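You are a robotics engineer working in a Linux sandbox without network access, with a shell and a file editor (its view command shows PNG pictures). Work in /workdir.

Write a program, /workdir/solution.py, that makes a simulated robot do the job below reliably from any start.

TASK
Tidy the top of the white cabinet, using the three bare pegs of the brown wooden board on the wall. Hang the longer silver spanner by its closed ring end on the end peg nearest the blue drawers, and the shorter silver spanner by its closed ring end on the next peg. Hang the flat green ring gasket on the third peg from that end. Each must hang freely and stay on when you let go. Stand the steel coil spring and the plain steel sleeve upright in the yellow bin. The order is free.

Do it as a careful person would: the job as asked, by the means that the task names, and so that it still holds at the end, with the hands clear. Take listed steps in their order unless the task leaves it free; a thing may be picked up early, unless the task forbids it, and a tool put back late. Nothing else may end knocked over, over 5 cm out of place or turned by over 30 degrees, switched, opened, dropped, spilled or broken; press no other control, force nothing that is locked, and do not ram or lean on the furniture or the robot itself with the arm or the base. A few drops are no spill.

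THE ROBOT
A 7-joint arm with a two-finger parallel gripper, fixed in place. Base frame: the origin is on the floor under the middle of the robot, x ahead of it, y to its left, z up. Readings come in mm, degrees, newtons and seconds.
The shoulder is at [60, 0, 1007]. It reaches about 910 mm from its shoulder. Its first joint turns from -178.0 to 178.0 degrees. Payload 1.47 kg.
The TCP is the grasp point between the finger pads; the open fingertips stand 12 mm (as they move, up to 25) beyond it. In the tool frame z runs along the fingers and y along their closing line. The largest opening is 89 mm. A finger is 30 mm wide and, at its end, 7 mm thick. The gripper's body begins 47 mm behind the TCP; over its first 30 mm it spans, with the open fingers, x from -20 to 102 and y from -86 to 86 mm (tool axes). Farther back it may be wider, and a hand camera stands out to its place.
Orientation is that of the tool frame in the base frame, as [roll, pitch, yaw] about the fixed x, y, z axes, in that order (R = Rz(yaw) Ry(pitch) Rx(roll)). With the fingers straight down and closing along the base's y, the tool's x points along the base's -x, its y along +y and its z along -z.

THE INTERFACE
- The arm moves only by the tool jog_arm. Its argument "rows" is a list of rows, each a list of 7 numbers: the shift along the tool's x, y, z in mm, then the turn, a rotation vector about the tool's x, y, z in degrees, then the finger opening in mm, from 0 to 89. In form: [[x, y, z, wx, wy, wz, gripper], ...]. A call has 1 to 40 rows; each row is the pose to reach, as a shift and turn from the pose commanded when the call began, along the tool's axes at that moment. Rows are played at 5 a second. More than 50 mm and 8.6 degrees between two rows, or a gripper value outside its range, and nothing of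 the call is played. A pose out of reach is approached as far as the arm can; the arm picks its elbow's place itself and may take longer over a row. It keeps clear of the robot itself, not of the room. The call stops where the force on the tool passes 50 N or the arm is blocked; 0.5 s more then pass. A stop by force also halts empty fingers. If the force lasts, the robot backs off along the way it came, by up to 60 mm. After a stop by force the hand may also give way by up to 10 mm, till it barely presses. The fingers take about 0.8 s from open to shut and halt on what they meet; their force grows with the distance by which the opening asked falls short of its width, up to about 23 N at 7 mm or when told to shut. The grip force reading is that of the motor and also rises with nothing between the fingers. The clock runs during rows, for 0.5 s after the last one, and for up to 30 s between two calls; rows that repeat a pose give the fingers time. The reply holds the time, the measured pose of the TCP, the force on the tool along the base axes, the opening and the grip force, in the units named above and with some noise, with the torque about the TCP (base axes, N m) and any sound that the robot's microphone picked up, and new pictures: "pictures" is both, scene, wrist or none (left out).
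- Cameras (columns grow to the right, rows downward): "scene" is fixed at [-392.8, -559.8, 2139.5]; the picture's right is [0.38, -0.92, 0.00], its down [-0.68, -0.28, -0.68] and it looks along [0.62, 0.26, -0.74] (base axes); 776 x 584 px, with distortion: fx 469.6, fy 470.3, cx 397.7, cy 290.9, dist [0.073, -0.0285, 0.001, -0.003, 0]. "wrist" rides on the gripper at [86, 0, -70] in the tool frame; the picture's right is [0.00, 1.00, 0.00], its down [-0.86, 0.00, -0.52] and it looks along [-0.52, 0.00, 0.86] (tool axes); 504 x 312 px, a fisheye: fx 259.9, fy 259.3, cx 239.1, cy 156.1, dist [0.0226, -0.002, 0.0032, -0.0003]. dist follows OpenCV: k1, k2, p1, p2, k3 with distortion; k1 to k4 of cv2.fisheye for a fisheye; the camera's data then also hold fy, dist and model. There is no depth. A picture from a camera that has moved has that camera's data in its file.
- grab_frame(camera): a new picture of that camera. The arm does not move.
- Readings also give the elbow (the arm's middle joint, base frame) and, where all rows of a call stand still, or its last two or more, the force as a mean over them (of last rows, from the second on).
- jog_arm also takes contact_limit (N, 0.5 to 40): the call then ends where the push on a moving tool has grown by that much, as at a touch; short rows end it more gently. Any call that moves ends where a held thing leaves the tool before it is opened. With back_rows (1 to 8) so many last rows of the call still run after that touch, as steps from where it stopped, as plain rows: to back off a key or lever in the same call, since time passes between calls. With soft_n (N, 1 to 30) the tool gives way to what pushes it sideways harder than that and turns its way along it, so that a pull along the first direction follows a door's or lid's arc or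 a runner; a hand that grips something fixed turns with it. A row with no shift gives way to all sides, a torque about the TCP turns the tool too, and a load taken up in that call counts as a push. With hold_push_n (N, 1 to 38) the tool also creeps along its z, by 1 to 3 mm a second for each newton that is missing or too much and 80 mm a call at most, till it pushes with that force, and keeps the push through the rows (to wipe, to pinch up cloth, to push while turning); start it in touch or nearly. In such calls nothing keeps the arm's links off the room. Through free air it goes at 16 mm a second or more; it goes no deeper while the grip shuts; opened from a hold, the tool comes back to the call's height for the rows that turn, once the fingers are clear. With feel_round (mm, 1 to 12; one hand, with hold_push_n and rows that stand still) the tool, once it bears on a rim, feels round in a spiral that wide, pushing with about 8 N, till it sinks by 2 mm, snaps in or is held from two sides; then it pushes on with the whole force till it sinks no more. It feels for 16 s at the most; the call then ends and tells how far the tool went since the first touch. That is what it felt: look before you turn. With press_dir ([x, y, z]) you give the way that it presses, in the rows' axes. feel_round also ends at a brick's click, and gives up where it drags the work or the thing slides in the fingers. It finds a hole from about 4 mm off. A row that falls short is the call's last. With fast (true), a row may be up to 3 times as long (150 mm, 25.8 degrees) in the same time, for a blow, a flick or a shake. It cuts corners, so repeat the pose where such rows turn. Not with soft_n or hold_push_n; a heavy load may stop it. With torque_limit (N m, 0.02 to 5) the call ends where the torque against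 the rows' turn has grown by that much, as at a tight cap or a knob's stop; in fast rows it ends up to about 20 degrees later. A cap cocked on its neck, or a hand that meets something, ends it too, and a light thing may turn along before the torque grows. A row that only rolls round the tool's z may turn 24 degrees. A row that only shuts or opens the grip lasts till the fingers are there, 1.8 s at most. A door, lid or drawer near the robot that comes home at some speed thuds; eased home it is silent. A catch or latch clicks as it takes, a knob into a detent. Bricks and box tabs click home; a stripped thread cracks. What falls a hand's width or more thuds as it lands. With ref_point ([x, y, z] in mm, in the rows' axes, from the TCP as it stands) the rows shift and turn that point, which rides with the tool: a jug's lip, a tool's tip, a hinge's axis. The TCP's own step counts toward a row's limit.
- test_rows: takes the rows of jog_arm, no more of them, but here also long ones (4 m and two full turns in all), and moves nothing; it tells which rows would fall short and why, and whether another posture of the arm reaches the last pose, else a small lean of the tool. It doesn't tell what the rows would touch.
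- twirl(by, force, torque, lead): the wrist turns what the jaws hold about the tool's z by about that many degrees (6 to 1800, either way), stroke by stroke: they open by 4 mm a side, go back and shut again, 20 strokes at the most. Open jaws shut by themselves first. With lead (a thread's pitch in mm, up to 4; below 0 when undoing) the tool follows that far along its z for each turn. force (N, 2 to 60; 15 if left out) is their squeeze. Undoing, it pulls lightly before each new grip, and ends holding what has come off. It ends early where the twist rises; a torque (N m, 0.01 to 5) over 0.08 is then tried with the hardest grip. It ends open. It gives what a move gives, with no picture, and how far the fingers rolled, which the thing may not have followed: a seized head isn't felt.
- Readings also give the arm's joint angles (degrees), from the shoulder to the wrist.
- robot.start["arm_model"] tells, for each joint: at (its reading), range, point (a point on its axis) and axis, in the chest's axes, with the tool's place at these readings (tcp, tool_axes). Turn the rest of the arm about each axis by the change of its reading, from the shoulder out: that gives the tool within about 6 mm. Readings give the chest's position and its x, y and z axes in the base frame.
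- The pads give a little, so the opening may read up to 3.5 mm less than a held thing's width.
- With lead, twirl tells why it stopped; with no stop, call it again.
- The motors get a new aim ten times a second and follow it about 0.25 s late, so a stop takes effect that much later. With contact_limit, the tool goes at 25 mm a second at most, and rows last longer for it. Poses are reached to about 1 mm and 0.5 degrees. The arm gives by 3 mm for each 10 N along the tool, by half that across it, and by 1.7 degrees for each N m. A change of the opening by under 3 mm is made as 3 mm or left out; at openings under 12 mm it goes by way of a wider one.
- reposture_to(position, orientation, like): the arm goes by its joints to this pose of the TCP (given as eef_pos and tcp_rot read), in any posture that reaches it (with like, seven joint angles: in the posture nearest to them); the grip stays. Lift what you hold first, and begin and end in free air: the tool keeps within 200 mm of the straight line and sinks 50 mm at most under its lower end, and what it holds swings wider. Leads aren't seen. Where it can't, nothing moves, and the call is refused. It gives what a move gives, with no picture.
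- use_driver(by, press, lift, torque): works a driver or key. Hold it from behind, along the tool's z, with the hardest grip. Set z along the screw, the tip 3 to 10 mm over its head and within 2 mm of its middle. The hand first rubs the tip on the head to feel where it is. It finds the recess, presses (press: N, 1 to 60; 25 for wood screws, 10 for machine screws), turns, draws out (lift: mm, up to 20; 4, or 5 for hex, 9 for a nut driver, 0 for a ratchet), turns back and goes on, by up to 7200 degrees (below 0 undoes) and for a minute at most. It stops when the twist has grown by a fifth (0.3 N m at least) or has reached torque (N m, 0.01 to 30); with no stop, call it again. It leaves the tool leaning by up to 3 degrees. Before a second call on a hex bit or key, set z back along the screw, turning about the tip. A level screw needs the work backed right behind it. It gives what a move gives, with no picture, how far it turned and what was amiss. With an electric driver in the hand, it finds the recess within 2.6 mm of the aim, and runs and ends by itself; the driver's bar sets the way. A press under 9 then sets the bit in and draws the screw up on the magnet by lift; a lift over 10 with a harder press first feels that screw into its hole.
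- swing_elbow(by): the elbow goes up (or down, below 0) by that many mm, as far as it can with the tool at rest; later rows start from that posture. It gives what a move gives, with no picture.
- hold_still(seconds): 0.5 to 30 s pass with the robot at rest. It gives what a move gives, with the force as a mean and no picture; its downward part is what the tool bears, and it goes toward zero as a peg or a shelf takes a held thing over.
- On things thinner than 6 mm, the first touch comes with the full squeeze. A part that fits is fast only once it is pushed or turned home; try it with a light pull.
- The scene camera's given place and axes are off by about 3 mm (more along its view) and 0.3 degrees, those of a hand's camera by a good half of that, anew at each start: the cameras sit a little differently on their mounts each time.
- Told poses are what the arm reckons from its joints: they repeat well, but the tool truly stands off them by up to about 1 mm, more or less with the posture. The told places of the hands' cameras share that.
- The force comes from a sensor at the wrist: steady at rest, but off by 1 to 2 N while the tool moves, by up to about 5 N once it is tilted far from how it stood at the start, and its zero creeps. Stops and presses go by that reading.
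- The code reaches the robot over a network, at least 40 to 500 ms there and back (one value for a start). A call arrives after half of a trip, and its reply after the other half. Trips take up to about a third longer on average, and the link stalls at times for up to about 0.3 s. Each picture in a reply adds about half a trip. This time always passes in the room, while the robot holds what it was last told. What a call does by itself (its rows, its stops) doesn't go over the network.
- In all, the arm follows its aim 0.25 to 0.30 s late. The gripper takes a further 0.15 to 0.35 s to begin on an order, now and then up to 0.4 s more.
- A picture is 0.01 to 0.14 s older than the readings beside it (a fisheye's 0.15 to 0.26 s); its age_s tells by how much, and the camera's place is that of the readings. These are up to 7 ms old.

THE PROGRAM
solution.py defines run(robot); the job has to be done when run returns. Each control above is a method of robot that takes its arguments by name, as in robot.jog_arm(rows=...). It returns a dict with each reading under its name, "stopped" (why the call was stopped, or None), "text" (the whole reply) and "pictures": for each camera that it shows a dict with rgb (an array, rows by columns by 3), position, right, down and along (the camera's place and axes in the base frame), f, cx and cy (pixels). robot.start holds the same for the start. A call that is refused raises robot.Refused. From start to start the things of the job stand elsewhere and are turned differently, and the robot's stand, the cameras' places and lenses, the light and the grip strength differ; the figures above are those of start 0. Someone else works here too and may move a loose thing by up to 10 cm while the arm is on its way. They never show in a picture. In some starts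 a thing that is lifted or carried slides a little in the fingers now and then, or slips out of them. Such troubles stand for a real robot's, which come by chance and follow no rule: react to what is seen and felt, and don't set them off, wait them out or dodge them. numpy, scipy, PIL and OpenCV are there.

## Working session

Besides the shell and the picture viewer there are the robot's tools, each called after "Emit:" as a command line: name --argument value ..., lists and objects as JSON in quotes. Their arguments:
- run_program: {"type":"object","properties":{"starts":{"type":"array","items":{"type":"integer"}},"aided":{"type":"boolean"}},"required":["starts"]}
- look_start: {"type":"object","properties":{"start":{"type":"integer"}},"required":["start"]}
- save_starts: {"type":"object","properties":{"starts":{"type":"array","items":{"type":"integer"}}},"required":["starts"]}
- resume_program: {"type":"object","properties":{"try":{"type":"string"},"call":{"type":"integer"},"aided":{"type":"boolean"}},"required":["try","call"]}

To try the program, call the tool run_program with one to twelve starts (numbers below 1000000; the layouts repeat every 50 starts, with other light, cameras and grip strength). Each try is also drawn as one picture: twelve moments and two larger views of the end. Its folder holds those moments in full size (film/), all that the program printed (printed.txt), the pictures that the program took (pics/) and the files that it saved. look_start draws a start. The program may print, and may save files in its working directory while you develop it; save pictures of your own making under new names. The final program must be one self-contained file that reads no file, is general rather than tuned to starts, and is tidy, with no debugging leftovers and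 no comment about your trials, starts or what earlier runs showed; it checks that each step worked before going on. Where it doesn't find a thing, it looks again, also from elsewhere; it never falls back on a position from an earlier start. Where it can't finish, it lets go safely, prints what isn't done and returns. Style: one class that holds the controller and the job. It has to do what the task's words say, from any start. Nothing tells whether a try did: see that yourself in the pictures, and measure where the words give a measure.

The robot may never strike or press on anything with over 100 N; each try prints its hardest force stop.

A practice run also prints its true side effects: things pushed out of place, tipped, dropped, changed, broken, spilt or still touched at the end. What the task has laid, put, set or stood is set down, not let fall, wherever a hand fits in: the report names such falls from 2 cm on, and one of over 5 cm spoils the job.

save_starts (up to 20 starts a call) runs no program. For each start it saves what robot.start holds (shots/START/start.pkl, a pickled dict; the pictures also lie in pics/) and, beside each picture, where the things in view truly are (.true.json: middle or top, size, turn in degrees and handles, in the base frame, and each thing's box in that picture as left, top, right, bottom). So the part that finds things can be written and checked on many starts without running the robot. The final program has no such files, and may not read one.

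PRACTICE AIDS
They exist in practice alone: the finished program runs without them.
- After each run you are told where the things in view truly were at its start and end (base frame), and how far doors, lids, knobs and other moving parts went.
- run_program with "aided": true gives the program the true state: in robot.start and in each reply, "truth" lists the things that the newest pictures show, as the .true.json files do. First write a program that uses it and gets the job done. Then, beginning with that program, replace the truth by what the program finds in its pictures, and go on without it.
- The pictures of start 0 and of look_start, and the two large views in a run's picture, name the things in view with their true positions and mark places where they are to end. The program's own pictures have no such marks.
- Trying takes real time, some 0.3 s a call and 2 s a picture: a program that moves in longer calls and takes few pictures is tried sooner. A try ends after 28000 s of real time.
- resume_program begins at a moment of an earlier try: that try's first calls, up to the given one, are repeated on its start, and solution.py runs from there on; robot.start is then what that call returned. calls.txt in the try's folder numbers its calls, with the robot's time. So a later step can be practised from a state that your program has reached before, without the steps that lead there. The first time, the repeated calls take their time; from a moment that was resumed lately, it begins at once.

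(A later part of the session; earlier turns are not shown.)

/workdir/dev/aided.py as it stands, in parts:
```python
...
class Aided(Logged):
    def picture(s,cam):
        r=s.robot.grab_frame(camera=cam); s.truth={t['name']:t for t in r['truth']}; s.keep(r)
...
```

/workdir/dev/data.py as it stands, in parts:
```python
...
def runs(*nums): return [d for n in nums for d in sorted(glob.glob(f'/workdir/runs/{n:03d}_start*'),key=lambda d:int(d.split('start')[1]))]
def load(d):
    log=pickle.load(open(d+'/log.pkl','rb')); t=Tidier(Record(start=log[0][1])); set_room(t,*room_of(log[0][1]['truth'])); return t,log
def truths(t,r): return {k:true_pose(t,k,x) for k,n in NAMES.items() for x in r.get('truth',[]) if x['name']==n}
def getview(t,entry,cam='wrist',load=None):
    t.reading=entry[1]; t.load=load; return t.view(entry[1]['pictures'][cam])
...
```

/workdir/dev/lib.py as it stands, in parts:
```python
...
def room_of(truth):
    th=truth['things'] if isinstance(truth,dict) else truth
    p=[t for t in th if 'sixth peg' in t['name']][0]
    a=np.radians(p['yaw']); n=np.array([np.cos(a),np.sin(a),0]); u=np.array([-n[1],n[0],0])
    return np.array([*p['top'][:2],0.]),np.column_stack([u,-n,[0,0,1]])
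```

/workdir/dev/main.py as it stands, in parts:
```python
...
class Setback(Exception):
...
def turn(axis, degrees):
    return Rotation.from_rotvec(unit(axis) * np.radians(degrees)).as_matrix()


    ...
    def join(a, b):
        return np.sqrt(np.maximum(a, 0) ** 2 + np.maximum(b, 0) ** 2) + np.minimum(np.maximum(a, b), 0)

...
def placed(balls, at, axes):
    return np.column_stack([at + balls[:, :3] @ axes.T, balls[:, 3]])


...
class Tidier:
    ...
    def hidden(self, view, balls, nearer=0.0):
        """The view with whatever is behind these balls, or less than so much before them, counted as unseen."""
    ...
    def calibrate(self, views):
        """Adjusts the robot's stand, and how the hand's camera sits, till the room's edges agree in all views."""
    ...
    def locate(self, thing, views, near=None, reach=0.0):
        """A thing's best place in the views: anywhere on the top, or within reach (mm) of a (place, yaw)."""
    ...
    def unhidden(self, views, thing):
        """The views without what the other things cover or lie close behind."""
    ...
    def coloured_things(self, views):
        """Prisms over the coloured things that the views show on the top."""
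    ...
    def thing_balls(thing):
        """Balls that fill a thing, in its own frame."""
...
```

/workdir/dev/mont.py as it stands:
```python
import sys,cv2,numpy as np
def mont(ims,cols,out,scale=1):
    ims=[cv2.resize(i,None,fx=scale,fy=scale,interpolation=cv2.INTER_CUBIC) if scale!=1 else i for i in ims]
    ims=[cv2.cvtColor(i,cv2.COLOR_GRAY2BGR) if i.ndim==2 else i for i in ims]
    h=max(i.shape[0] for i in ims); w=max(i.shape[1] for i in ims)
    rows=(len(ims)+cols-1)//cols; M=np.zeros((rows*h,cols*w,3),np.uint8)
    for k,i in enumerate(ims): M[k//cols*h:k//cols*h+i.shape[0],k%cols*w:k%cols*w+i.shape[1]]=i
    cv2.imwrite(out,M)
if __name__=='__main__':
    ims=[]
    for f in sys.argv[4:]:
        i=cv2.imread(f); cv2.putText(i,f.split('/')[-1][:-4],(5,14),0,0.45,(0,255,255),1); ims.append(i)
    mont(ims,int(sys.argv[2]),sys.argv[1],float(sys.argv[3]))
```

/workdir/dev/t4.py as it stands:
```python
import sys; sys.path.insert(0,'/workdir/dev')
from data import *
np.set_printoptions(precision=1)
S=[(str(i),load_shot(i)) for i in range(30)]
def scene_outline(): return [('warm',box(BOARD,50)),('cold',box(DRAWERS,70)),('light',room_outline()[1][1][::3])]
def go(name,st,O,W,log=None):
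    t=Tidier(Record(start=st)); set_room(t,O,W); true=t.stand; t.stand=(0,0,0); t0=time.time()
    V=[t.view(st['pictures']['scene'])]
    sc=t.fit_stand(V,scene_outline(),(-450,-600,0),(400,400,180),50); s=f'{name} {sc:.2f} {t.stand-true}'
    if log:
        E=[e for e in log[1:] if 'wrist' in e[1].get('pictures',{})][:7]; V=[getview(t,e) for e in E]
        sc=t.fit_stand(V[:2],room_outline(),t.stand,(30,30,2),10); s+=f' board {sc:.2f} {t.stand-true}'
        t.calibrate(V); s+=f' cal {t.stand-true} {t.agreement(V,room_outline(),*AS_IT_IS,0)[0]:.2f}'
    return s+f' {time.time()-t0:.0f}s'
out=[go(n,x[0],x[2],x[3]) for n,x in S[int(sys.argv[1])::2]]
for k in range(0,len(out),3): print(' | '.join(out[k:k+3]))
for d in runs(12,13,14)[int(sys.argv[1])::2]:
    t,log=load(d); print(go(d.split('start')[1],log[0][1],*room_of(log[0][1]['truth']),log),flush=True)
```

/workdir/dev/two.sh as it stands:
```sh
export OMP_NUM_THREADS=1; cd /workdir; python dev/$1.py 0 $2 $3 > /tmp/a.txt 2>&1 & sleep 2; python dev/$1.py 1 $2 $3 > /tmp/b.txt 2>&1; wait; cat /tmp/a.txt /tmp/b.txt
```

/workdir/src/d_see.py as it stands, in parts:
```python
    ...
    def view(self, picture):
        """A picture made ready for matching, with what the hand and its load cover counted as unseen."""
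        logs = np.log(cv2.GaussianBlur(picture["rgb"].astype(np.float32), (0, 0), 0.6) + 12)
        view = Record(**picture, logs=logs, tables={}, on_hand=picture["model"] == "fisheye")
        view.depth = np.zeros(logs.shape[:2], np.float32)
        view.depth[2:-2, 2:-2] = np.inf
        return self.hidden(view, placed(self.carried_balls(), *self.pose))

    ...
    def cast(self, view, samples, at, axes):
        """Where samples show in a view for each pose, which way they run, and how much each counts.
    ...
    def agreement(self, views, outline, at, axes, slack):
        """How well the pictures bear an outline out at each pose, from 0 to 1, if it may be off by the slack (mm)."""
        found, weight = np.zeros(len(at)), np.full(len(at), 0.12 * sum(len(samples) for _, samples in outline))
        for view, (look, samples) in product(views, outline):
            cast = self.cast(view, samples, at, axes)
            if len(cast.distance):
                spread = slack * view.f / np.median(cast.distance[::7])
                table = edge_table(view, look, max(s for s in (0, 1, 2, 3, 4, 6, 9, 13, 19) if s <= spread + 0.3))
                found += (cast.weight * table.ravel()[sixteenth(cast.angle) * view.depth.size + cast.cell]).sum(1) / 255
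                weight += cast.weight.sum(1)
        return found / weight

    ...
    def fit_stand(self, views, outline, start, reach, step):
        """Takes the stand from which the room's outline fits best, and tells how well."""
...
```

View /tmp/m.png

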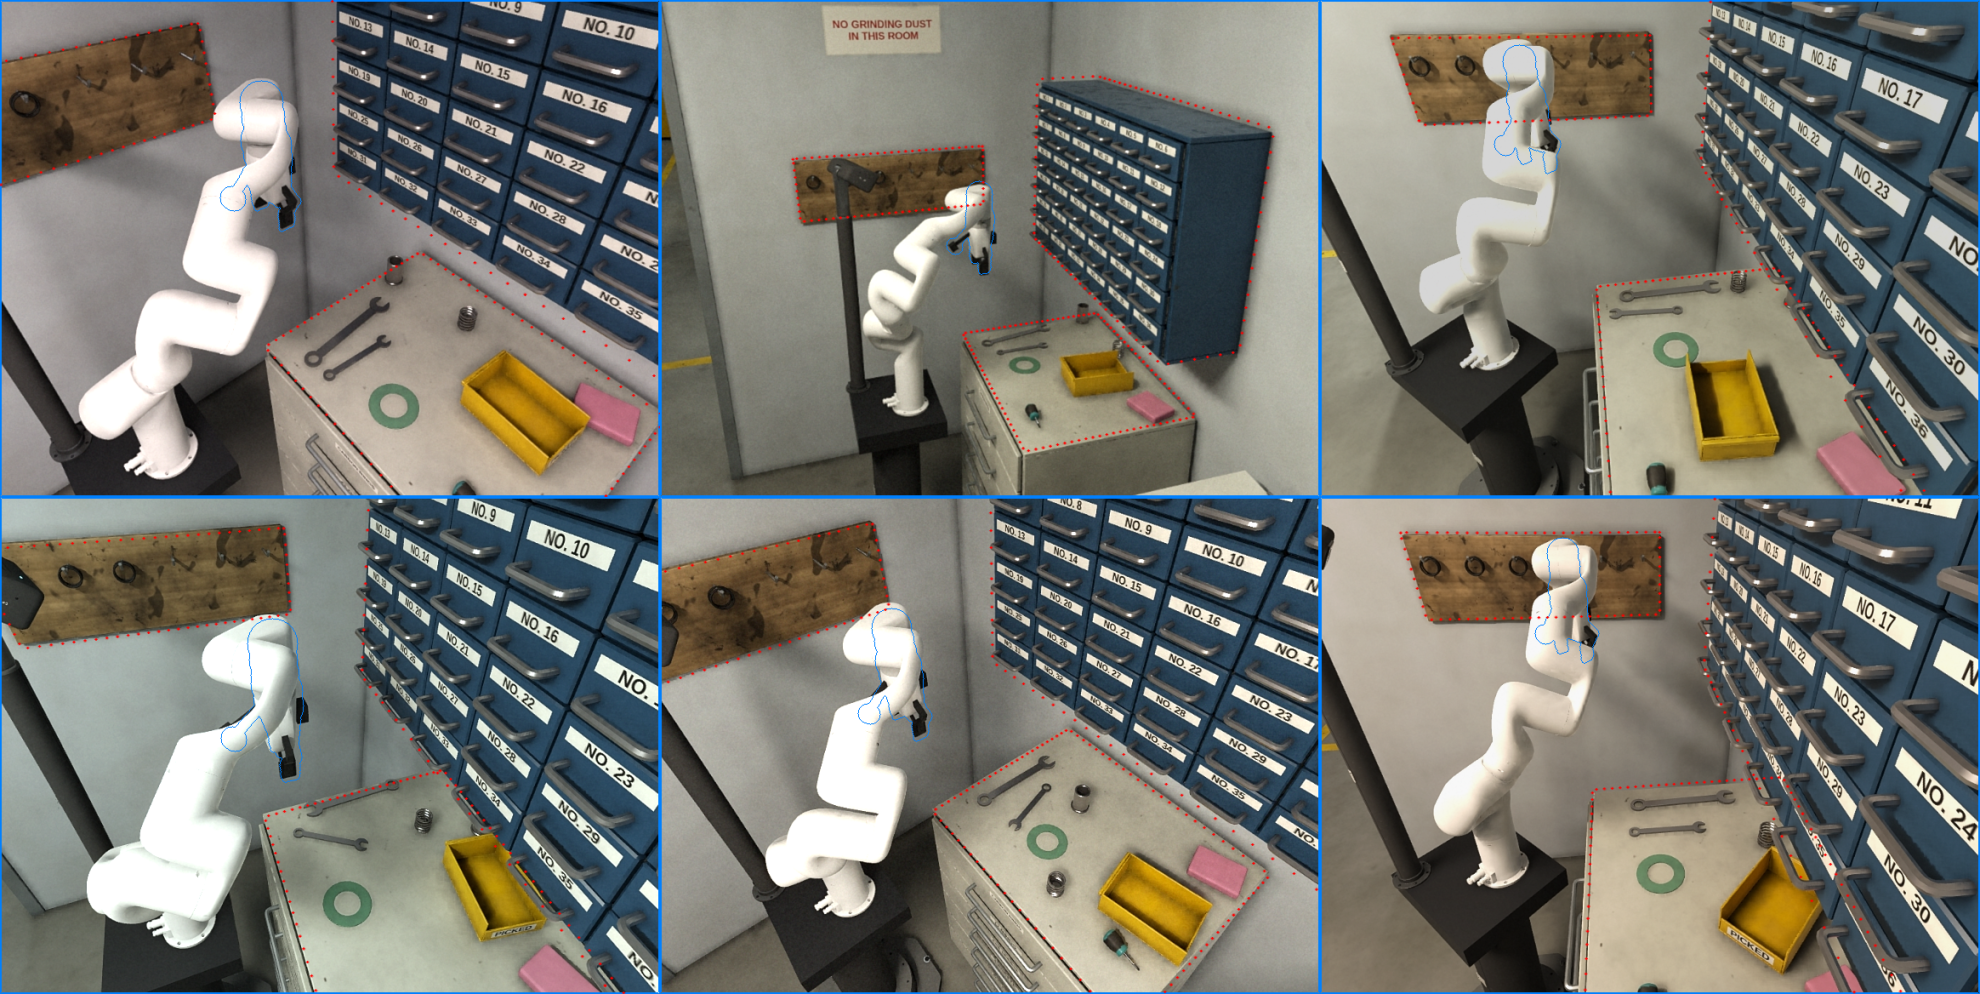

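```bash
cd /workdir && python - <<'EOF'
p='/workdir/src/d_see.py'; s=open(p).read()
s=s.replace("np.full(len(at), 0.12 * sum(len(samples) for _, samples in outline))","np.full(len(at), 6.0)")
s=s.replace("spread = slack * view.f / np.median(cast.distance[::7])","spread = slack * view.f / np.median(cast.distance[::7]) + view.doubt")
s=s.replace("""on_hand=picture["model"] == "fisheye")""","""on_hand=picture["model"] == "fisheye")
        view.doubt = 0 if view.on_hand else 3""")
open(p,'w').write(s)
p='/workdir/dev/t4.py'; s=open(p).read()
s=s.replace("box(DRAWERS,70)","box(np.add(DRAWERS,((float(sys.argv[2]),0,0),(0,0,0))),70)")
open(p,'w').write(s)
EOF
bash dev/two.sh t4 14 | cut -c1-120
```

```text
0 0.65 [-2.5 -4.9  0.2] 2s | 2 0.67 [21.3  2.3 -0.2] 2s | 4 0.62 [-1.8  4.7  0.2] 2s
6 0.65 [ 3.3  7.4 -0.1] 3s | 8 0.68 [12.9  7.6  0.1] 2s | 10 0.69 [-0.2  3.3  0.4] 2s
12 0.69 [ 2.  -1.4 -0.2] 2s | 14 0.67 [-4.7  4.3  0.1] 3s | 16 0.62 [ 8.8 11.3  0.1] 2s
18 0.72 [-7.2 -0.2  0.5] 2s | 20 0.61 [-2.5  2.4 -0.1] 2s | 22 0.65 [ 8.8 -8.8 -0.2] 2s
24 0.64 [-4.7 -5.1 -0.2] 3s | 26 0.61 [ -0.8 -17.8  -0.6] 2s | 28 0.64 [ 5.7  2.2 -0. ] 3s
3 0.68 [-11.3   2.2  -0.1] board 0.44 [-4.6 -4.1 -0.2] cal [ 1.2 -1.7  0.1] 0.60 5s
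4 0.62 [-1.8  4.7  0.2] board 0.49 [-4.7  3.1 -0.3] cal [-1.  -0.2 -0.1] 0.58 5s
19 0.65 [  2.9 -21.7  -0.2] board 0.43 [-0.   4.  -0.1] cal [-1.4  0.8 -0.1] 0.53 4s
52 0.68 [1.2 9.4 0.2] board 0.47 [ 2.9 -8.7  0.4] cal [-1.2 -0.1 -0.1] 0.58 5s
56 0.62 [  5.7 -11.1   0.4] board 0.59 [-0.3  1.5 -0.3] cal [-1.   0.7 -0.1] 0.58 4s
59 0.62 [-0.   6.   0.2] board 0.44 [ 1.6  2.3 -0.1] cal [-0.1  0.6 -0.1] 0.57 4s
61 0.58 [1.6 1.9 0.3] board 0.59 [-2.2  4.  -0.4] cal [-0.6 -0.4 -0.1] 0.55 4s
63 0.63 [-3.7  1.6 -0.1] board 0.58 [-1.1 -0.8  0.1] cal [-0.9  0.7  0. ] 0.57 5s
65 0.64 [ 4.1  6.3 -0.4] board 0.57 [ 4.2 -1.  -0.1] cal [ 1.5  1.6 -0.2] 0.58 5s
1 0.66 [12.7  3.1 -0.1] 2s | 3 0.68 [-11.3   2.2  -0.1] 2s | 5 0.58 [5.9 3.7 0.1] 3s
7 0.65 [ 2.9 23.4 -0.4] 2s | 9 0.68 [ 2.7 -1.8  0. ] 2s | 11 0.66 [ 5.5  6.2 -0.1] 2s
13 0.65 [3.5 5.7 0.1] 2s | 15 0.58 [ 5.5 -8.9 -0.3] 2s | 17 0.64 [-207.3    0.2   90.7] 2s
19 0.65 [  2.9 -21.7  -0.2] 2s | 21 0.65 [ 8.6  9.6 -0.5] 2s | 23 0.67 [ 1.  -5.7 -0.3] 2s
25 0.62 [-1.4  8.8  0.7] 2s | 27 0.67 [-3.9 -5.9 -0.1] 2s | 29 0.67 [ 6.4 -0.2 -0.6] 2s
0 0.65 [-2.5 -4.9  0.2] board 0.36 [ 1.  -6.6  0.3] cal [-0.8  1.1 -0.1] 0.59 4s
8 0.68 [12.9  7.6  0.1] board 0.54 [-0.9  2.  -0. ] cal [-0.1 -0.1 -0. ] 0.55 3s
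51 0.66 [ 6.1  3.1 -0.2] board 0.56 [ 1.1 -3.   0. ] cal [-0.4  0.2  0. ] 0.53 4s
55 0.61 [-6.1  1.6 -0.3] board 0.55 [-4.6  2.8 -0.2] cal [-1.3 -0.2  0. ] 0.52 4s
57 0.68 [ 8.6 -4.1  0. ] board 0.53 [-0.8  0.1 -0. ] cal [-1.3 -0.8 -0.1] 0.53 4s
60 0.66 [-1.   7.4 -0.2] board 0.53 [1.7 0.1 0. ] cal [ 0.6 -1.   0. ] 0.57 4s
62 0.64 [-3.5  4.1  0.2] board 0.56 [ 0.4 -1.1 -0. ] cal [ 0.1 -0.6  0.2] 0.57 5s
64 0.66 [-1.   3.1  0.2] board 0.61 [ 0.6 -2.5  0.1] cal [-0.2 -1.3 -0. ] 0.58 4s
```

```bash
cd /workdir && python - <<'EOF'
p='/workdir/src/d_see.py'; s=open(p).read()
s=s.replace("np.full(len(at), 6.0)","np.full(len(at), 0.08 * sum(len(samples) for _, samples in outline))")
open(p,'w').write(s)
p='/workdir/dev/t4.py'; s=open(p).read()
s=s.replace("    if log:\n","""    keep=t.stand; t.stand=(0,0,0); s+=' alt %.2f'%t.fit_stand(V,scene_outline(),(-450,-600,true[2]+180),(400,400,150),50); t.stand=keep
    if log and 0:\n""").replace("box(BOARD,50)","box(BOARD,40)").replace("[::3]","[::2]").replace("+f' {time.time()-t0:.0f}s'","")
s=s.replace("for d in runs(12,13,14)","out=[]\nfor d in runs(14)").replace("print(go(d.split('start')[1],log[0][1],*room_of(log[0][1]['truth']),log),flush=True)","out.append(go(d.split('start')[1],log[0][1],*room_of(log[0][1]['truth']),log))\nprint(' | '.join(out))")
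open(p,'w').write(s)
EOF
bash dev/two.sh t4 14
```

```text
0 0.40 [-0.  -4.5 -0. ] alt 0.26 | 2 0.42 [20.7  4.5 -0.5] alt 0.28 | 4 0.41 [-0.4  5.1  0.1] alt 0.29
6 0.39 [ 4.1 10.4 -0.2] alt 0.26 | 8 0.41 [11.1 -6.1 -0.3] alt 0.25 | 10 0.43 [-1.2  1.6  0.3] alt 0.26
12 0.44 [ 2.9 -1.4 -0.1] alt 0.27 | 14 0.41 [-6.1  4.3 -0. ] alt 0.27 | 16 0.39 [ 9.  11.5  0.1] alt 0.24
18 0.45 [-2.9  5.3  0. ] alt 0.31 | 20 0.38 [-2.9  2.  -0.1] alt 0.29 | 22 0.42 [ 8.8 -9.  -0.1] alt 0.28
24 0.40 [-6.8 -8.   0.2] alt 0.30 | 26 0.38 [  3.9 -10.6  -0.3] alt 0.24 | 28 0.39 [18.8 -7.4  1.5] alt 0.31
51 0.40 [ 2.7  1.2 -0.1] alt 0.24 | 55 0.39 [-6.8 -0.2 -0.1] alt 0.30 | 57 0.43 [10.7 -0.6 -0.3] alt 0.25 | 60 0.42 [ 1.   9.  -0.5] alt 0.28 | 62 0.42 [-1.8  5.1  0.1] alt 0.28 | 64 0.41 [1.3 7.4 0.2] alt 0.24
1 0.41 [15.   8.6 -0.3] alt 0.27 | 3 0.43 [-11.5   1.6  -0.1] alt 0.30 | 5 0.38 [ 8.2  7.8 -0.1] alt 0.27
7 0.42 [ 2.1 22.3 -0.4] alt 0.30 | 9 0.42 [ 2.9 -3.7  0.2] alt 0.26 | 11 0.42 [ 5.7  5.9 -0. ] alt 0.22
13 0.39 [3.9 6.3 0. ] alt 0.25 | 15 0.35 [ 5.5 -8.9 -0.3] alt 0.23 | 17 0.38 [-1.  -4.7 -0.3] alt 0.32
19 0.41 [  4.1 -23.2   0.1] alt 0.27 | 21 0.40 [ 6.3  7.4 -0.3] alt 0.27 | 23 0.42 [-0.  -8.4 -0.3] alt 0.31
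25 0.37 [-1.4 13.3  0.3] alt 0.24 | 27 0.42 [-4.1 -6.3 -0.1] alt 0.25 | 29 0.42 [ 6.1 -3.1  0.2] alt 0.32
52 0.42 [ 0.4 10.   0.1] alt 0.29 | 56 0.39 [ 9.8 -6.4 -0.1] alt 0.28 | 59 0.38 [ 1.7 11.3  0.2] alt 0.30 | 61 0.37 [3.3 3.3 0. ] alt 0.23 | 63 0.39 [-5.5 -1.2 -0.1] alt 0.26 | 65 0.41 [ 5.5  7.3 -0.5] alt 0.27
```

```bash
cd /workdir && cat > dev/t5.py <<'EOF'
import sys; sys.path.insert(0,'/workdir/dev')
from data import *
np.set_printoptions(precision=0)
for d in runs(12,13,14)[int(sys.argv[1])::2]:
    t,log=load(d); T={}; E=[]
    for e in log[1:]:
        if e[0].startswith('take'): break
        T.update(truths(t,e[1]))
        if 'wrist' in e[1].get('pictures',{}): E.append(e)
    V=[getview(t,e) for e in E]; s=d.split('start')[1].rjust(3); t0=time.time()
    t.calibrate(V[:7]); N=V[7:]; V=V[2:7]
    for k in ('bin','gasket','long','short','sleeve','spring'):
        th=getattr(t,k); U=t.unhidden(V,th); f=t.locate(th,U)
        if k=='bin': f=max([f,t.locate(th,U,(f.at,f.yaw+180),12)],key=lambda f:f.score)
        th.at,th.yaw=f.at,f.yaw; e=np.linalg.norm(f.at-T[k][0]); ey=abs((f.yaw-T[k][1]+180)%360-180)
        s+=f' |{k[:3]} {f.score:.2f} {e:.0f}'+(f' {ey:.0f}' if th.kind in('bin','spanner') else '')
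        if k!='bin':
            B=placed(t.thing_balls(th),T[k][0],turn(UP,T[k][1])); B[:,3]+=8
            g=t.locate(th,[t.hidden(v,B,200) for v in U]); s+=f' ({g.score:.2f})'
        if N and k in('spring','sleeve'):
            g=t.locate(th,t.unhidden([N[k=='sleeve']],th),(f.at,0),20); o=t.locate(t.sleeve if k=='spring' else t.spring,[N[k=='sleeve']],(f.at,0),40); s+=f' near {g.score:.2f} {np.linalg.norm(g.at-T[k][0]):.0f} other {o.score:.2f}'
    print(s,f'{time.time()-t0:.0f}s',flush=True)
    if len(sys.argv)>2: print('      ',[np.array(p)[[0,1,3,4]] for p in t.coloured_things(t.unhidden(V,None))])
EOF
bash dev/two.sh t5 c
```

```text
  3 |bin 0.62 5 0 |gas 0.58 2 (0.59) |lon 0.59 1 0 (0.42) |sho 0.56 1 1 (0.48) |sle 0.47 1 (0.26) |spr 0.33 4 (0.31) 9s
       [array([  256., -1205.,    52.,    65.]), array([ -104., -1124.,     5.,    12.])]
  4 |bin 0.57 2 0 |gas 0.63 2 (0.62) |lon 0.64 0 0 (0.40) |sho 0.58 0 0 (0.46) |sle 0.49 1 (0.32) |spr 0.40 2 (0.30) 12s
       [array([  255., -1207.,    49.,    69.]), array([ -138., -1192.,     8.,     2.]), array([ -137., -1148.,    16.,     9.])]
 19 |bin 0.60 1 0 |gas 0.64 1 (0.61) |lon 0.57 1 0 (0.28) |sho 0.55 2 0 (0.49) |sle 0.42 1 (0.26) |spr 0.39 1 (0.26) 12s
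       [array([  256., -1205.,    51.,    68.]), array([ -106., -1146.,     8.,    15.])]
 52 |bin 0.54 1 1 |gas 0.57 1 (0.55) |lon 0.58 0 0 (0.36) |sho 0.60 1 0 (0.47) |sle 0.45 2 (0.26) near 0.65 3 other 0.36 |spr 0.39 1 (0.24) near 0.47 2 other 0.33 14s
       [array([  254., -1207.,    50.,    69.]), array([  -81., -1192.,     2.,     5.]), array([  -76., -1146.,     8.,     5.])]
 56 |bin 0.59 4 0 |gas 0.62 2 (0.60) |lon 0.65 1 1 (0.35) |sho 0.63 1 0 (0.53) |sle 0.51 1 (0.25) near 0.55 1 other 0.42 |spr 0.37 0 (0.28) near 0.40 0 other 0.32 14s
       [array([  256., -1205.,    49.,    72.]), array([ -106., -1166.,    11.,     4.]), array([ -106., -1122.,     8.,    15.])]
 59 |bin 0.61 1 1 |gas 0.62 1 (0.59) |lon 0.63 1 0 (0.43) |sho 0.57 1 0 (0.53) |sle 0.51 2 (0.21) near 0.48 1 other 0.39 |spr 0.38 2 (0.26) near 0.42 1 other 0.33 14s
       [array([  255., -1209.,    50.,    70.]), array([ -105., -1159.,    10.,     2.]), array([ -106., -1116.,    15.,     8.])]
 61 |bin 0.62 1 1 |gas 0.60 0 (0.57) |lon 0.61 1 0 (0.38) |sho 0.61 0 0 (0.54) |sle 0.49 1 (0.30) near 0.53 1 other 0.40 |spr 0.35 0 (0.30) near 0.40 2 other 0.31 12s
       [array([  255., -1206.,    50.,    71.]), array([ -106., -1176.,    10.,     2.]), array([ -107., -1133.,    16.,     8.])]
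 63 |bin 0.57 3 0 |gas 0.63 1 (0.58) |lon 0.62 0 0 (0.36) |sho 0.64 0 0 (0.53) |sle 0.45 2 (0.24) near 0.52 1 other 0.39 |spr 0.44 0 (0.27) near 0.43 0 other 0.33 11s
       [array([  252., -1205.,    52.,    73.]), array([ -106., -1159.,    10.,     5.]), array([ -106., -1112.,    15.,     8.])]
 65 |bin 0.58 0 0 |gas 0.59 2 (0.55) |lon 0.60 1 0 (0.36) |sho 0.60 2 0 (0.53) |sle 0.46 0 (0.23) near 0.54 1 other 0.39 |spr 0.39 1 (0.28) near 0.41 1 other 0.38 12s
       [array([  256., -1205.,    50.,    69.]), array([ -106., -1122.,     8.,    15.])]
  0 |bin 0.61 2 1 |gas 0.65 0 (0.60) |lon 0.63 1 0 (0.36) |sho 0.53 1 0 (0.50) |sle 0.48 1 (0.23) |spr 0.40 1 (0.27) 13s
       [array([  255., -1206.,    49.,    67.]), array([ -132., -1191.,     9.,     3.]), array([ -143., -1145.,    11.,     8.])]
  8 |bin 0.57 1 1 |gas 0.61 0 (0.58) |lon 0.57 2 1 (0.36) |sho 0.69 1 0 (0.51) |sle 0.44 1 (0.25) |spr 0.36 2 (0.26) 13s
       [array([  254., -1208.,    49.,    70.]), array([ -128., -1149.,    10.,    12.])]
 51 |bin 0.58 2 0 |gas 0.57 0 (0.49) |lon 0.52 2 0 (0.37) |sho 0.63 1 0 (0.48) |sle 0.50 0 (0.28) near 0.50 2 other 0.39 |spr 0.39 0 (0.35) near 0.35 3 other 0.32 14s
       [array([  253., -1205.,    49.,    71.]), array([ -134., -1149.,    10.,    12.])]
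 55 |bin 0.59 1 0 |gas 0.61 1 (0.62) |lon 0.61 2 0 (0.42) |sho 0.56 121 1 (0.56) |sle 0.50 0 (0.24) near 0.54 1 other 0.40 |spr 0.37 1 (0.29) near 0.37 0 other 0.34 12s
       [array([  -86., -1236.,     2.,    50.]), array([  255., -1205.,    49.,    70.]), array([ -136., -1149.,    10.,    15.])]
 57 |bin 0.55 2 0 |gas 0.58 1 (0.55) |lon 0.62 3 1 (0.48) |sho 0.61 1 0 (0.51) |sle 0.50 1 (0.25) near 0.64 1 other 0.39 |spr 0.37 2 (0.29) near 0.44 1 other 0.31 11s
       [array([  254., -1204.,    49.,    70.]), array([ -124., -1149.,    10.,    12.])]
 60 |bin 0.61 1 1 |gas 0.62 1 (0.58) |lon 0.61 1 0 (0.33) |sho 0.67 0 0 (0.52) |sle 0.46 0 (0.23) near 0.54 1 other 0.39 |spr 0.40 0 (0.28) near 0.48 0 other 0.31 13s
       [array([  254., -1202.,    50.,    72.]), array([ -104., -1156.,     2.,     8.]), array([ -106., -1116.,     8.,    15.])]
 62 |bin 0.57 4 0 |gas 0.64 1 (0.62) |lon 0.60 1 0 (0.37) |sho 0.61 1 0 (0.50) |sle 0.51 1 (0.23) near 0.57 1 other 0.38 |spr 0.39 1 (0.27) near 0.40 1 other 0.32 11s
       [array([  254., -1205.,    49.,    71.]), array([  -74., -1152.,    12.,    22.])]
 64 |bin 0.70 2 0 |gas 0.60 1 (0.58) |lon 0.63 2 0 (0.40) |sho 0.56 1 0 (0.55) |sle 0.48 1 (0.25) near 0.50 3 other 0.40 |spr 0.39 1 (0.28) near 0.41 1 other 0.33 13s
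       [array([  256., -1205.,    49.,    72.]), array([ -106., -1156.,    11.,     4.]), array([ -106., -1112.,     8.,    15.])]
```

```bash
cd /workdir && ls -la . src dev && wc -l src/*.py && cat src/a_head.py src/b_vision.py
```

```text
.:
total 36
drwxr-xr-x  8 agent agent 4096 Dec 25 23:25 .
drwxr-xr-x 22 root  root  4096 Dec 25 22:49 ..
drwxr-xr-x  3 agent agent 4096 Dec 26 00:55 dev
drwxr-xr-x  2 agent agent 4096 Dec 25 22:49 pics
drwxr-xr-x 28 agent agent 4096 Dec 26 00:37 runs
drwxr-xr-x 32 agent agent 4096 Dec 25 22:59 shots
-rw-r--r--  1 agent agent   70 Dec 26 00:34 solution.py
drwxr-xr-x  2 agent agent 4096 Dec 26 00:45 src
drwxr-xr-x  3 agent agent 4096 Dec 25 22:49 start0

dev:
total 156
drwxr-xr-x 3 agent agent  4096 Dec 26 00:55 .
drwxr-xr-x 8 agent agent  4096 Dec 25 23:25 ..
drwxr-xr-x 2 agent agent  4096 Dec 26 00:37 __pycache__
-rw-r--r-- 1 agent agent  4403 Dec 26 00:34 aided.py
-rw-r--r-- 1 agent agent   858 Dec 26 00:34 collect.py
-rw-r--r-- 1 agent agent  1507 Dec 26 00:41 data.py
-rw-r--r-- 1 agent agent  1105 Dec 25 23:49 feas.py
-rw-r--r-- 1 agent agent  4556 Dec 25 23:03 lib.py
-rw-r--r-- 1 agent agent 64135 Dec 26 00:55 main.py
-rw-r--r-- 1 agent agent   735 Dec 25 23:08 mont.py
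-rw-r--r-- 1 agent agent  1529 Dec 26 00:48 mounts.pkl
-rw-r--r-- 1 agent agent  1260 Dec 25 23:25 off.py
-rw-r--r-- 1 agent agent   945 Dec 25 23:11 ov.py
-rw-r--r-- 1 agent agent  1152 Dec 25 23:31 plotlay.py
-rw-r--r-- 1 agent agent   709 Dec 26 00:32 showlog.py
-rw-r--r-- 1 agent agent  1171 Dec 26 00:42 t1.py
-rw-r--r-- 1 agent agent  1437 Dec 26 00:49 t2.py
-rw-r--r-- 1 agent agent  4804 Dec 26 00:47 t3.py
-rw-r--r-- 1 agent agent  1334 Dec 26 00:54 t4.py
-rw-r--r-- 1 agent agent  1482 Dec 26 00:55 t5.py
-rw-r--r-- 1 agent agent   169 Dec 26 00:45 two.sh

src:
total 80
drwxr-xr-x 2 agent agent  4096 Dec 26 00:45 .
drwxr-xr-x 8 agent agent  4096 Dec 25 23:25 ..
-rw-r--r-- 1 agent agent  7643 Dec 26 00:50 a_head.py
-rw-r--r-- 1 agent agent  7111 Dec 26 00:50 b_vision.py
-rw-r--r-- 1 agent agent 18229 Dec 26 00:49 c_motion.py
-rw-r--r-- 1 agent agent 11794 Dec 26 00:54 d_see.py
-rw-r--r-- 1 agent agent 13197 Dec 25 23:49 e_plan.py
-rw-r--r-- 1 agent agent  6161 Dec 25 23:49 f_job.py
  174 src/a_head.py
  142 src/b_vision.py
  330 src/c_motion.py
  196 src/d_see.py
  228 src/e_plan.py
  132 src/f_job.py
 1202 total
"""Tidies the white cabinet: spanners and gasket onto the pegs, spring and sleeve into the bin.

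Everything is reckoned in the room frame, in mm and degrees. Its origin is on the floor under the
root of the end peg; x runs along the board towards the blue drawers, y into the board, z up.
The cameras find that frame and the loose things. Each path is checked against a model of the arm,
the hand, the load and the room before the arm is sent along it.
"""
from functools import cache
from itertools import product
from types import SimpleNamespace as Record

import cv2
import numpy as np
from scipy.ndimage import map_coordinates
from scipy.optimize import least_squares
from scipy.spatial.transform import Rotation

X, Y, UP = np.eye(3)
AS_IT_IS = np.zeros((1, 3)), np.eye(3)[None]

# The fixed furniture, as (lowest corner, highest corner).
TOP = 900.0
BOARD = ((-716, 1, 1199), (66, 14, 1459))
DRAWERS = ((138, -1418, 1200), (372, -458, 1800))
HANDLES = ((100, -1395, 1241), (140, -480, 1740))
CABINET = ((-186, -1284, 0), (363, -585, TOP))
CABINET_FRONT = ((-255, -1284, 0), (-186, -585, 875))
WALLS = (((-2000, 20, 0), (600, 300, 2500)), ((372, -2500, 0), (700, 300, 2500)))

# A peg is a level rod that ends in a lip, which is bent up by 45 degrees.
PEG_PITCH, PEG_HEIGHT, PEG_RADIUS, PEG_SHANK, PEG_LIP = 130.0, 1400.0, 4.0, 69.5, 22.0
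LIP_WAY = (Y - UP) / np.sqrt(2)
PEG_TIPS = np.array([(-peg * PEG_PITCH, -PEG_SHANK, PEG_HEIGHT) for peg in range(3)]) - PEG_LIP * LIP_WAY

# The bin's outer half sizes, its heights and its wall. Its own x runs towards its low front.
BIN = Record(length=100.0, width=70.0, height=70.0, front=42.0, wall=4.0, lip=8.0)

# Capsules round the arm's links when all joints read zero: link, two ends from the shoulder, radius.
LINKS = ((2, (0, 75, 0), (0, 70, 110), 52), (2, (0, 70, 110), (0, 0, 170), 48),
         (3, (0, 0, 170), (52, 25, 293), 50), (3, (52, 25, 293), (52, -55, 293), 50),
         (4, (52, -62, 293), (-25, -58, 365), 46), (4, (-25, -58, 365), (-25, 0, 375), 47),
         (4, (-25, 0, 375), (-25, 0, 490), 45), (5, (-25, 0, 490), (-25, -45, 570), 42),
         (5, (-25, -45, 570), (-25, -45, 635), 40), (6, (-25, -35, 635), (-25, 25, 635), 43),
         (6, (-25, 10, 635), (-101, 0, 635), 43), (6, (-101, 0, 635), (-101, 0, 725), 40),
         (6, (-25, 10, 640), (-90, 0, 700), 40))

# The hand's camera and its line of sight, in the tool frame.
CAMERA_AT, CAMERA_WAY = np.array([86.0, 0, -70]), np.array([-0.516, 0, 0.856])

# The farthest that the wrist gets from the shoulder.
REACH = 720.0

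# Holds on a standing thing: how far under its top, which point of the pads lies there, and the cost.
UPRIGHT_HOLDS = ((18, (0, 0, 8), 0), (9, (0, 0, 12), 3), (6, (-6, 0, 13), 7))

# Merits are counted in mm of clearance.
LEAST_GAP, GOOD_GAP, EASY, PARKING_COST = 3.0, 14.0, 28.0, 8.0


class Setback(Exception):
    """A step did not work; the text says what was seen or felt."""


def unit(vector):
    return np.asarray(vector, float) / np.linalg.norm(vector, axis=-1, keepdims=True)


def heading(degrees):
    """Level unit vectors at these angles from x."""
    angle = np.radians(degrees)
    return np.stack([np.cos(angle), np.sin(angle), 0 * angle], -1)


def bearing(vector):
    return np.degrees(np.arctan2(vector[1], vector[0]))


def turn(axis, degrees):
    return Rotation.from_rotvec(unit(axis) * np.radians(degrees)).as_matrix()


def aim(z, x):
    """The frame with this z whose x lies nearest to the given one."""
    z = unit(z)
    x = unit(x - np.dot(x, z) * z)
    return np.column_stack([x, np.cross(z, x), z])


def leaning(azimuth, tilt):
    """The tool frame that leans from straight down towards the azimuth, camera uppermost."""
    ahead, angle = heading(azimuth), np.radians(tilt)
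    return aim(ahead * np.sin(angle) - UP * np.cos(angle), ahead + UP)


def facing_board(pitch):
    """The frame whose z points at the board and down by the pitch, with x uppermost."""
    return leaning(90, 90 - pitch)


def in_steps(poses, step, angle):
    """The poses after the first, with so many put between that no step is longer than given."""
    steps = []
    for (start, first), (end, last) in zip(poses, poses[1:]):
        twist = Rotation.from_matrix(first.T @ last).as_rotvec()
        count = int(np.ceil(max(np.linalg.norm(end - start) / step,
                                np.degrees(np.linalg.norm(twist)) / angle, 1e-6)))
        steps += [(start + (end - start) * part, first @ Rotation.from_rotvec(twist * part).as_matrix())
                  for part in np.arange(1, count + 1) / count]
    return steps


def capsule(start, end, radius):
    """A row of balls (x, y, z, radius) from start to end."""
    count = int(np.linalg.norm(np.subtract(end, start)) / radius * 1.2) + 2
    return np.column_stack([np.linspace(start, end, count), np.full(count, radius)])


def prism(middle, half, yaw=0.0, rounding=0.0):
    """An upright block, grown sideways by the rounding."""
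    return [*middle, *half, np.radians(yaw), rounding]


def block(corners, grown=0.0):
    low, high = np.array(corners, float)
    return prism((low + high) / 2, (high - low) / 2 + grown)


def gaps(points, prisms):
    """The signed distance from each point to the nearest of the prisms; 120 if it is more."""
    prisms = np.array(prisms, np.float32)
    low, high = points.reshape(-1, 3).min(0), points.reshape(-1, 3).max(0)
    sine, extent = np.abs(np.sin(prisms[:, 6:7])), prisms[:, 3:6] + prisms[:, 7:]
    extent = extent + sine * prisms[:, [4, 3, 5]] + 120
    near = ((prisms[:, :3] + extent > low) & (prisms[:, :3] - extent < high)).all(1)
    x, y, z, half_x, half_y, half_z, yaw, rounding = prisms[near].T
    points = points.astype(np.float32)[..., None, :]
    dx, dy = points[..., 0] - x, points[..., 1] - y
    along = np.abs(dx * np.cos(yaw) + dy * np.sin(yaw)) - half_x
    across = np.abs(dy * np.cos(yaw) - dx * np.sin(yaw)) - half_y

    def join(a, b):
        return np.sqrt(np.maximum(a, 0) ** 2 + np.maximum(b, 0) ** 2) + np.minimum(np.maximum(a, b), 0)

    return join(join(along, across) - rounding, np.abs(points[..., 2] - z) - half_z).min(-1, initial=120)


def on_top(point, margin=10.0):
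    """Whether a point is over the cabinet's top, that far from its edges."""
    low, high = np.array(CABINET)[:, :2]
    return ((point[..., :2] > low + margin) & (point[..., :2] < high - margin)).all(-1)


def fingertip(opening):
    """How far the fingertips stand beyond the TCP; they swing on links of 55 mm."""
    return np.sqrt(55.0 ** 2 - (opening / 2 - 9) ** 2) - 30


@cache
def hand_balls(opening):
    """Balls that fill the wrist, the gripper and its camera, in the tool frame."""
    tip, half = fingertip(opening), opening / 2
    finger = [capsule((-11.5, half + 3.5, tip - back), (11.5, half + 3.5, tip - back), 3.5) for back in (3, 8)]
    finger += [capsule((x, half + 7, tip - 16), (x, half + 7, tip - 42), 7.5) for x in (-8.5, 0, 8.5)]
    for x in (-6, 6):
        knuckle = (x, half + 43 - 0.11 * opening, tip - 65 - 0.16 * opening)
        finger += [capsule((x, half + 9, tip - 44), knuckle, 9), capsule(knuckle, (x, 45, -88), 9)]
    finger = np.vstack(finger)
    body = [capsule((x, -43, -54), (x, 43, -54), 9) for x in (-11, 11)]
    body += [capsule((0, radius - 54, z), (0, 54 - radius, z), radius)
             for z, radius in ((-68, 23), (-88, 28), (-110, 33), (-135, 39), (-165, 41))]
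    body.append(capsule((0, 0, -190), (0, 0, -247), 40))
    camera = [capsule((86, 0, -70), (90, 0, -76), 20), capsule((35, 0, -130), (80, 0, -85), 8)]
    return np.vstack([finger, finger * (1, -1, 1, 1), *body, *camera])



# An outline is a list of parts (look, samples). A sample is a point on an edge, the edge's way, and two
# normals: the edge shows where the first faces the camera and the second does not. A null normal sets no terms.
# A look weighs the logarithms of red, green and blue. Under "plain" any edge counts; under the others,
# the colour has to be on the edge's left.
LOOKS = {"plain": ((1 / 3, 1 / 3, 1 / 3), (0.5, 0, -0.5)), "warm": ((1, 0, -1),), "cold": ((-1, 0, 1),),
         "green": ((-1, 1, 0),), "light": ((1 / 3, 1 / 3, 1 / 3),)}


def line(start, end, count, front=0.0, back=0.0):
    samples = np.zeros((count, 4, 3))
    samples[:, 0] = np.linspace(start, end, 2 * count + 1)[1::2]
    samples[:, 1], samples[:, 2], samples[:, 3] = unit(np.subtract(end, start)), front, back
    return samples


def arc(middle, radius, count, start=0, end=360, near_side=False):
    outward = heading(np.linspace(start, end, 2 * count + 1)[1::2])
    return np.stack([middle + radius * outward, np.cross(UP, outward) * np.sign(end - start),
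                     outward * near_side, 0 * outward], 1)


def solid(side, across, spacing):
    """The rim of a convex solid: one side's corners, clockwise as seen from outside it, and the way across."""
    side, samples = np.array(side, float), []
    ways = unit(np.roll(side, -1, 0) - side)
    normals, inward = unit(np.cross(ways, across)), unit(across)
    for corner, following, normal, before in zip(side, np.roll(side, -1, 0), normals, np.roll(normals, 1, 0)):
        for start, end, one, other in ((corner, following, normal, -inward), (corner + across, corner, normal, before),
                                       (following + across, corner + across, normal, inward)):
            count = int(np.linalg.norm(end - start) / spacing) + 1
            samples += [line(start, end, count, one, other), line(end, start, count, other, one)]
    return np.vstack(samples)


def box(corners, spacing):
    (left, front, low), (right, back, high) = corners
    return solid([(left, front, low), (left, front, high), (right, front, high), (right, front, low)],
                 Y * (back - front), spacing)


def outline_of(thing):
    """The edges by which a thing is known, in its own frame."""
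    if thing.kind == "bin":
        length, width, height = BIN.length - 1, BIN.width - 2, BIN.height - 3
        side = [(-length, -width, 0), (-length - BIN.lip, -width, height), (length, -width, height), (length, -width, 0)]
        rim = solid(side, 2 * width * Y, 25)
        front = np.array([(length, -width, BIN.front), (length, width, BIN.front)])
        return [("warm", rim[(rim[:, 0, 0] < length) | (rim[:, 0, 2] < height)]), ("plain", line(*front, 12))]
    top = UP * (thing.height - 1)
    if thing.kind == "gasket":
        return [("green", np.vstack([arc(top, thing.outer, 36), arc(top, thing.inner, 20, 360, 0)]))]
    if thing.kind == "spanner":
        jaw = top - X * thing.span
        edges = [arc(top, thing.outer, 18, -140, 140), arc(top, thing.inner, 18)]
        for side in (-1, 1):
            beside = Y * side * thing.width / 2
            edges += [line(top - X * thing.outer + beside, jaw + X * thing.jaw + beside, 14),
                      arc(jaw, thing.jaw, 6, side * 35, side * 125)]
        return [("plain", np.vstack(edges))]
    edges = [arc(top, thing.outer, 24), arc(top, thing.inner, 18), arc(UP * 2, thing.foot, 24, near_side=True)]
    edges += [line(Y * side * thing.outer + UP * 8, Y * side * thing.outer + top, 8, -X) for side in (-1, 1)]
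    return [("plain", np.vstack(edges))]


def pixels(view, points):
    """The columns and rows at which points, given in a camera's own axes, show in its picture."""
    x, y, z = np.moveaxis(points, -1, 0)
    k = [float(value) for value in view.dist]
    if view.model == "fisheye":
        off = np.hypot(x, y) + 1e-3
        angle = np.arctan2(off, z)
        square = np.minimum(angle * angle, 2)
        scale = angle * (1 + square * (k[0] + square * (k[1] + square * (k[2] + square * k[3])))) / off
        x, y = x * scale, y * scale
    else:
        x, y = x / np.maximum(z, 1), y / np.maximum(z, 1)
        square = np.minimum(x * x + y * y, 2)
        scale = 1 + square * (k[0] + square * (k[1] + square * k[4])) + 2 * (k[2] * y + k[3] * x)
        x, y = x * scale + k[3] * square, y * scale + k[2] * square
    return view.cx - 0.5 + view.f * x, view.cy - 0.5 + view.fy * y


def edge_table(view, look, spread):
    """For 16 ways, how clear an edge running that way is within the spread of each pixel, from 0 to 255."""
    if (look, spread) in view.tables:
        return view.tables[look, spread]
    if spread:
        disc = cv2.getStructuringElement(cv2.MORPH_ELLIPSE, (2 * spread + 1,) * 2)
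        table = [cv2.dilate(layer, disc) for layer in edge_table(view, look, 0)]
    else:
        layers = [view.logs @ np.float32(weights) for weights in LOOKS[look]]
        slopes = np.array([[cv2.Scharr(layer, -1, *way, scale=1 / 32) for way in ((1, 0), (0, 1))] for layer in layers])
        steep = np.sqrt((slopes ** 2).sum((0, 1))) + 1e-6
        clear = 255 * steep / (cv2.dilate(steep, np.ones((5, 5))) + 0.025)
        table = []
        for x, y, _ in heading(np.arange(16) * 22.5).tolist():
            across = (slopes[:, 0] * y - slopes[:, 1] * x) / steep
            table.append(clear * ((across if look == "plain" else np.maximum(across, 0)) ** 2).sum(0) ** 2)
    view.tables[look, spread] = np.array(table, np.uint8)
    return view.tables[look, spread]


def turns_about(axis, degrees):
    return Rotation.from_rotvec(np.radians(degrees)[:, None] * axis).as_matrix()


def sixteenth(angle):
    return np.round(angle * (8 / np.pi)).astype(int) % 16


def placed(balls, at, axes):
    return np.column_stack([at + balls[:, :3] @ axes.T, balls[:, 3]])


def peg_outline():
    """A peg's edges about its tip, as seen from the front."""
    axes = aim(-LIP_WAY, X)
    edges = [arc(0 * UP, PEG_RADIUS, 14) @ axes.T]
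    for side in (-1, 1):
        beside = X * side * PEG_RADIUS
        bend = beside + LIP_WAY * PEG_LIP
        edges += [line(beside, bend, 3), line(bend, bend + Y * PEG_SHANK, 6)]
    return np.vstack(edges)


def room_outline():
    low, high = np.array(CABINET, float)
    corners = np.array([(low[0], low[1], TOP), (high[0], low[1], TOP), (high[0], high[1], TOP), (low[0], high[1], TOP)])
    top = [line(start, end, 25) for start, end in zip(corners, np.roll(corners, -1, 0))]
    pegs = [peg_outline() + np.outer((1, 0, 0, 0), tip) for tip in PEG_TIPS]
    return [("warm", box(BOARD, 15)), ("light", np.vstack(top)), ("plain", np.vstack(pegs))]


@cache
def bin_balls():
    """Balls that fill the bin's walls, in its own frame."""
    corners = [np.array((x * (BIN.length - 2), y * (BIN.width - 2), 0)) for x, y in ((1, 1), (-1, 1), (-1, -1), (1, -1))]
    heights = (BIN.height, BIN.height, BIN.height, BIN.front)
    return np.vstack([capsule(start + UP * z, end + UP * z, 5) for start, end, height
                      in zip(corners, np.roll(corners, -1, 0), heights) for z in np.linspace(4, height - 3, 9)])
```

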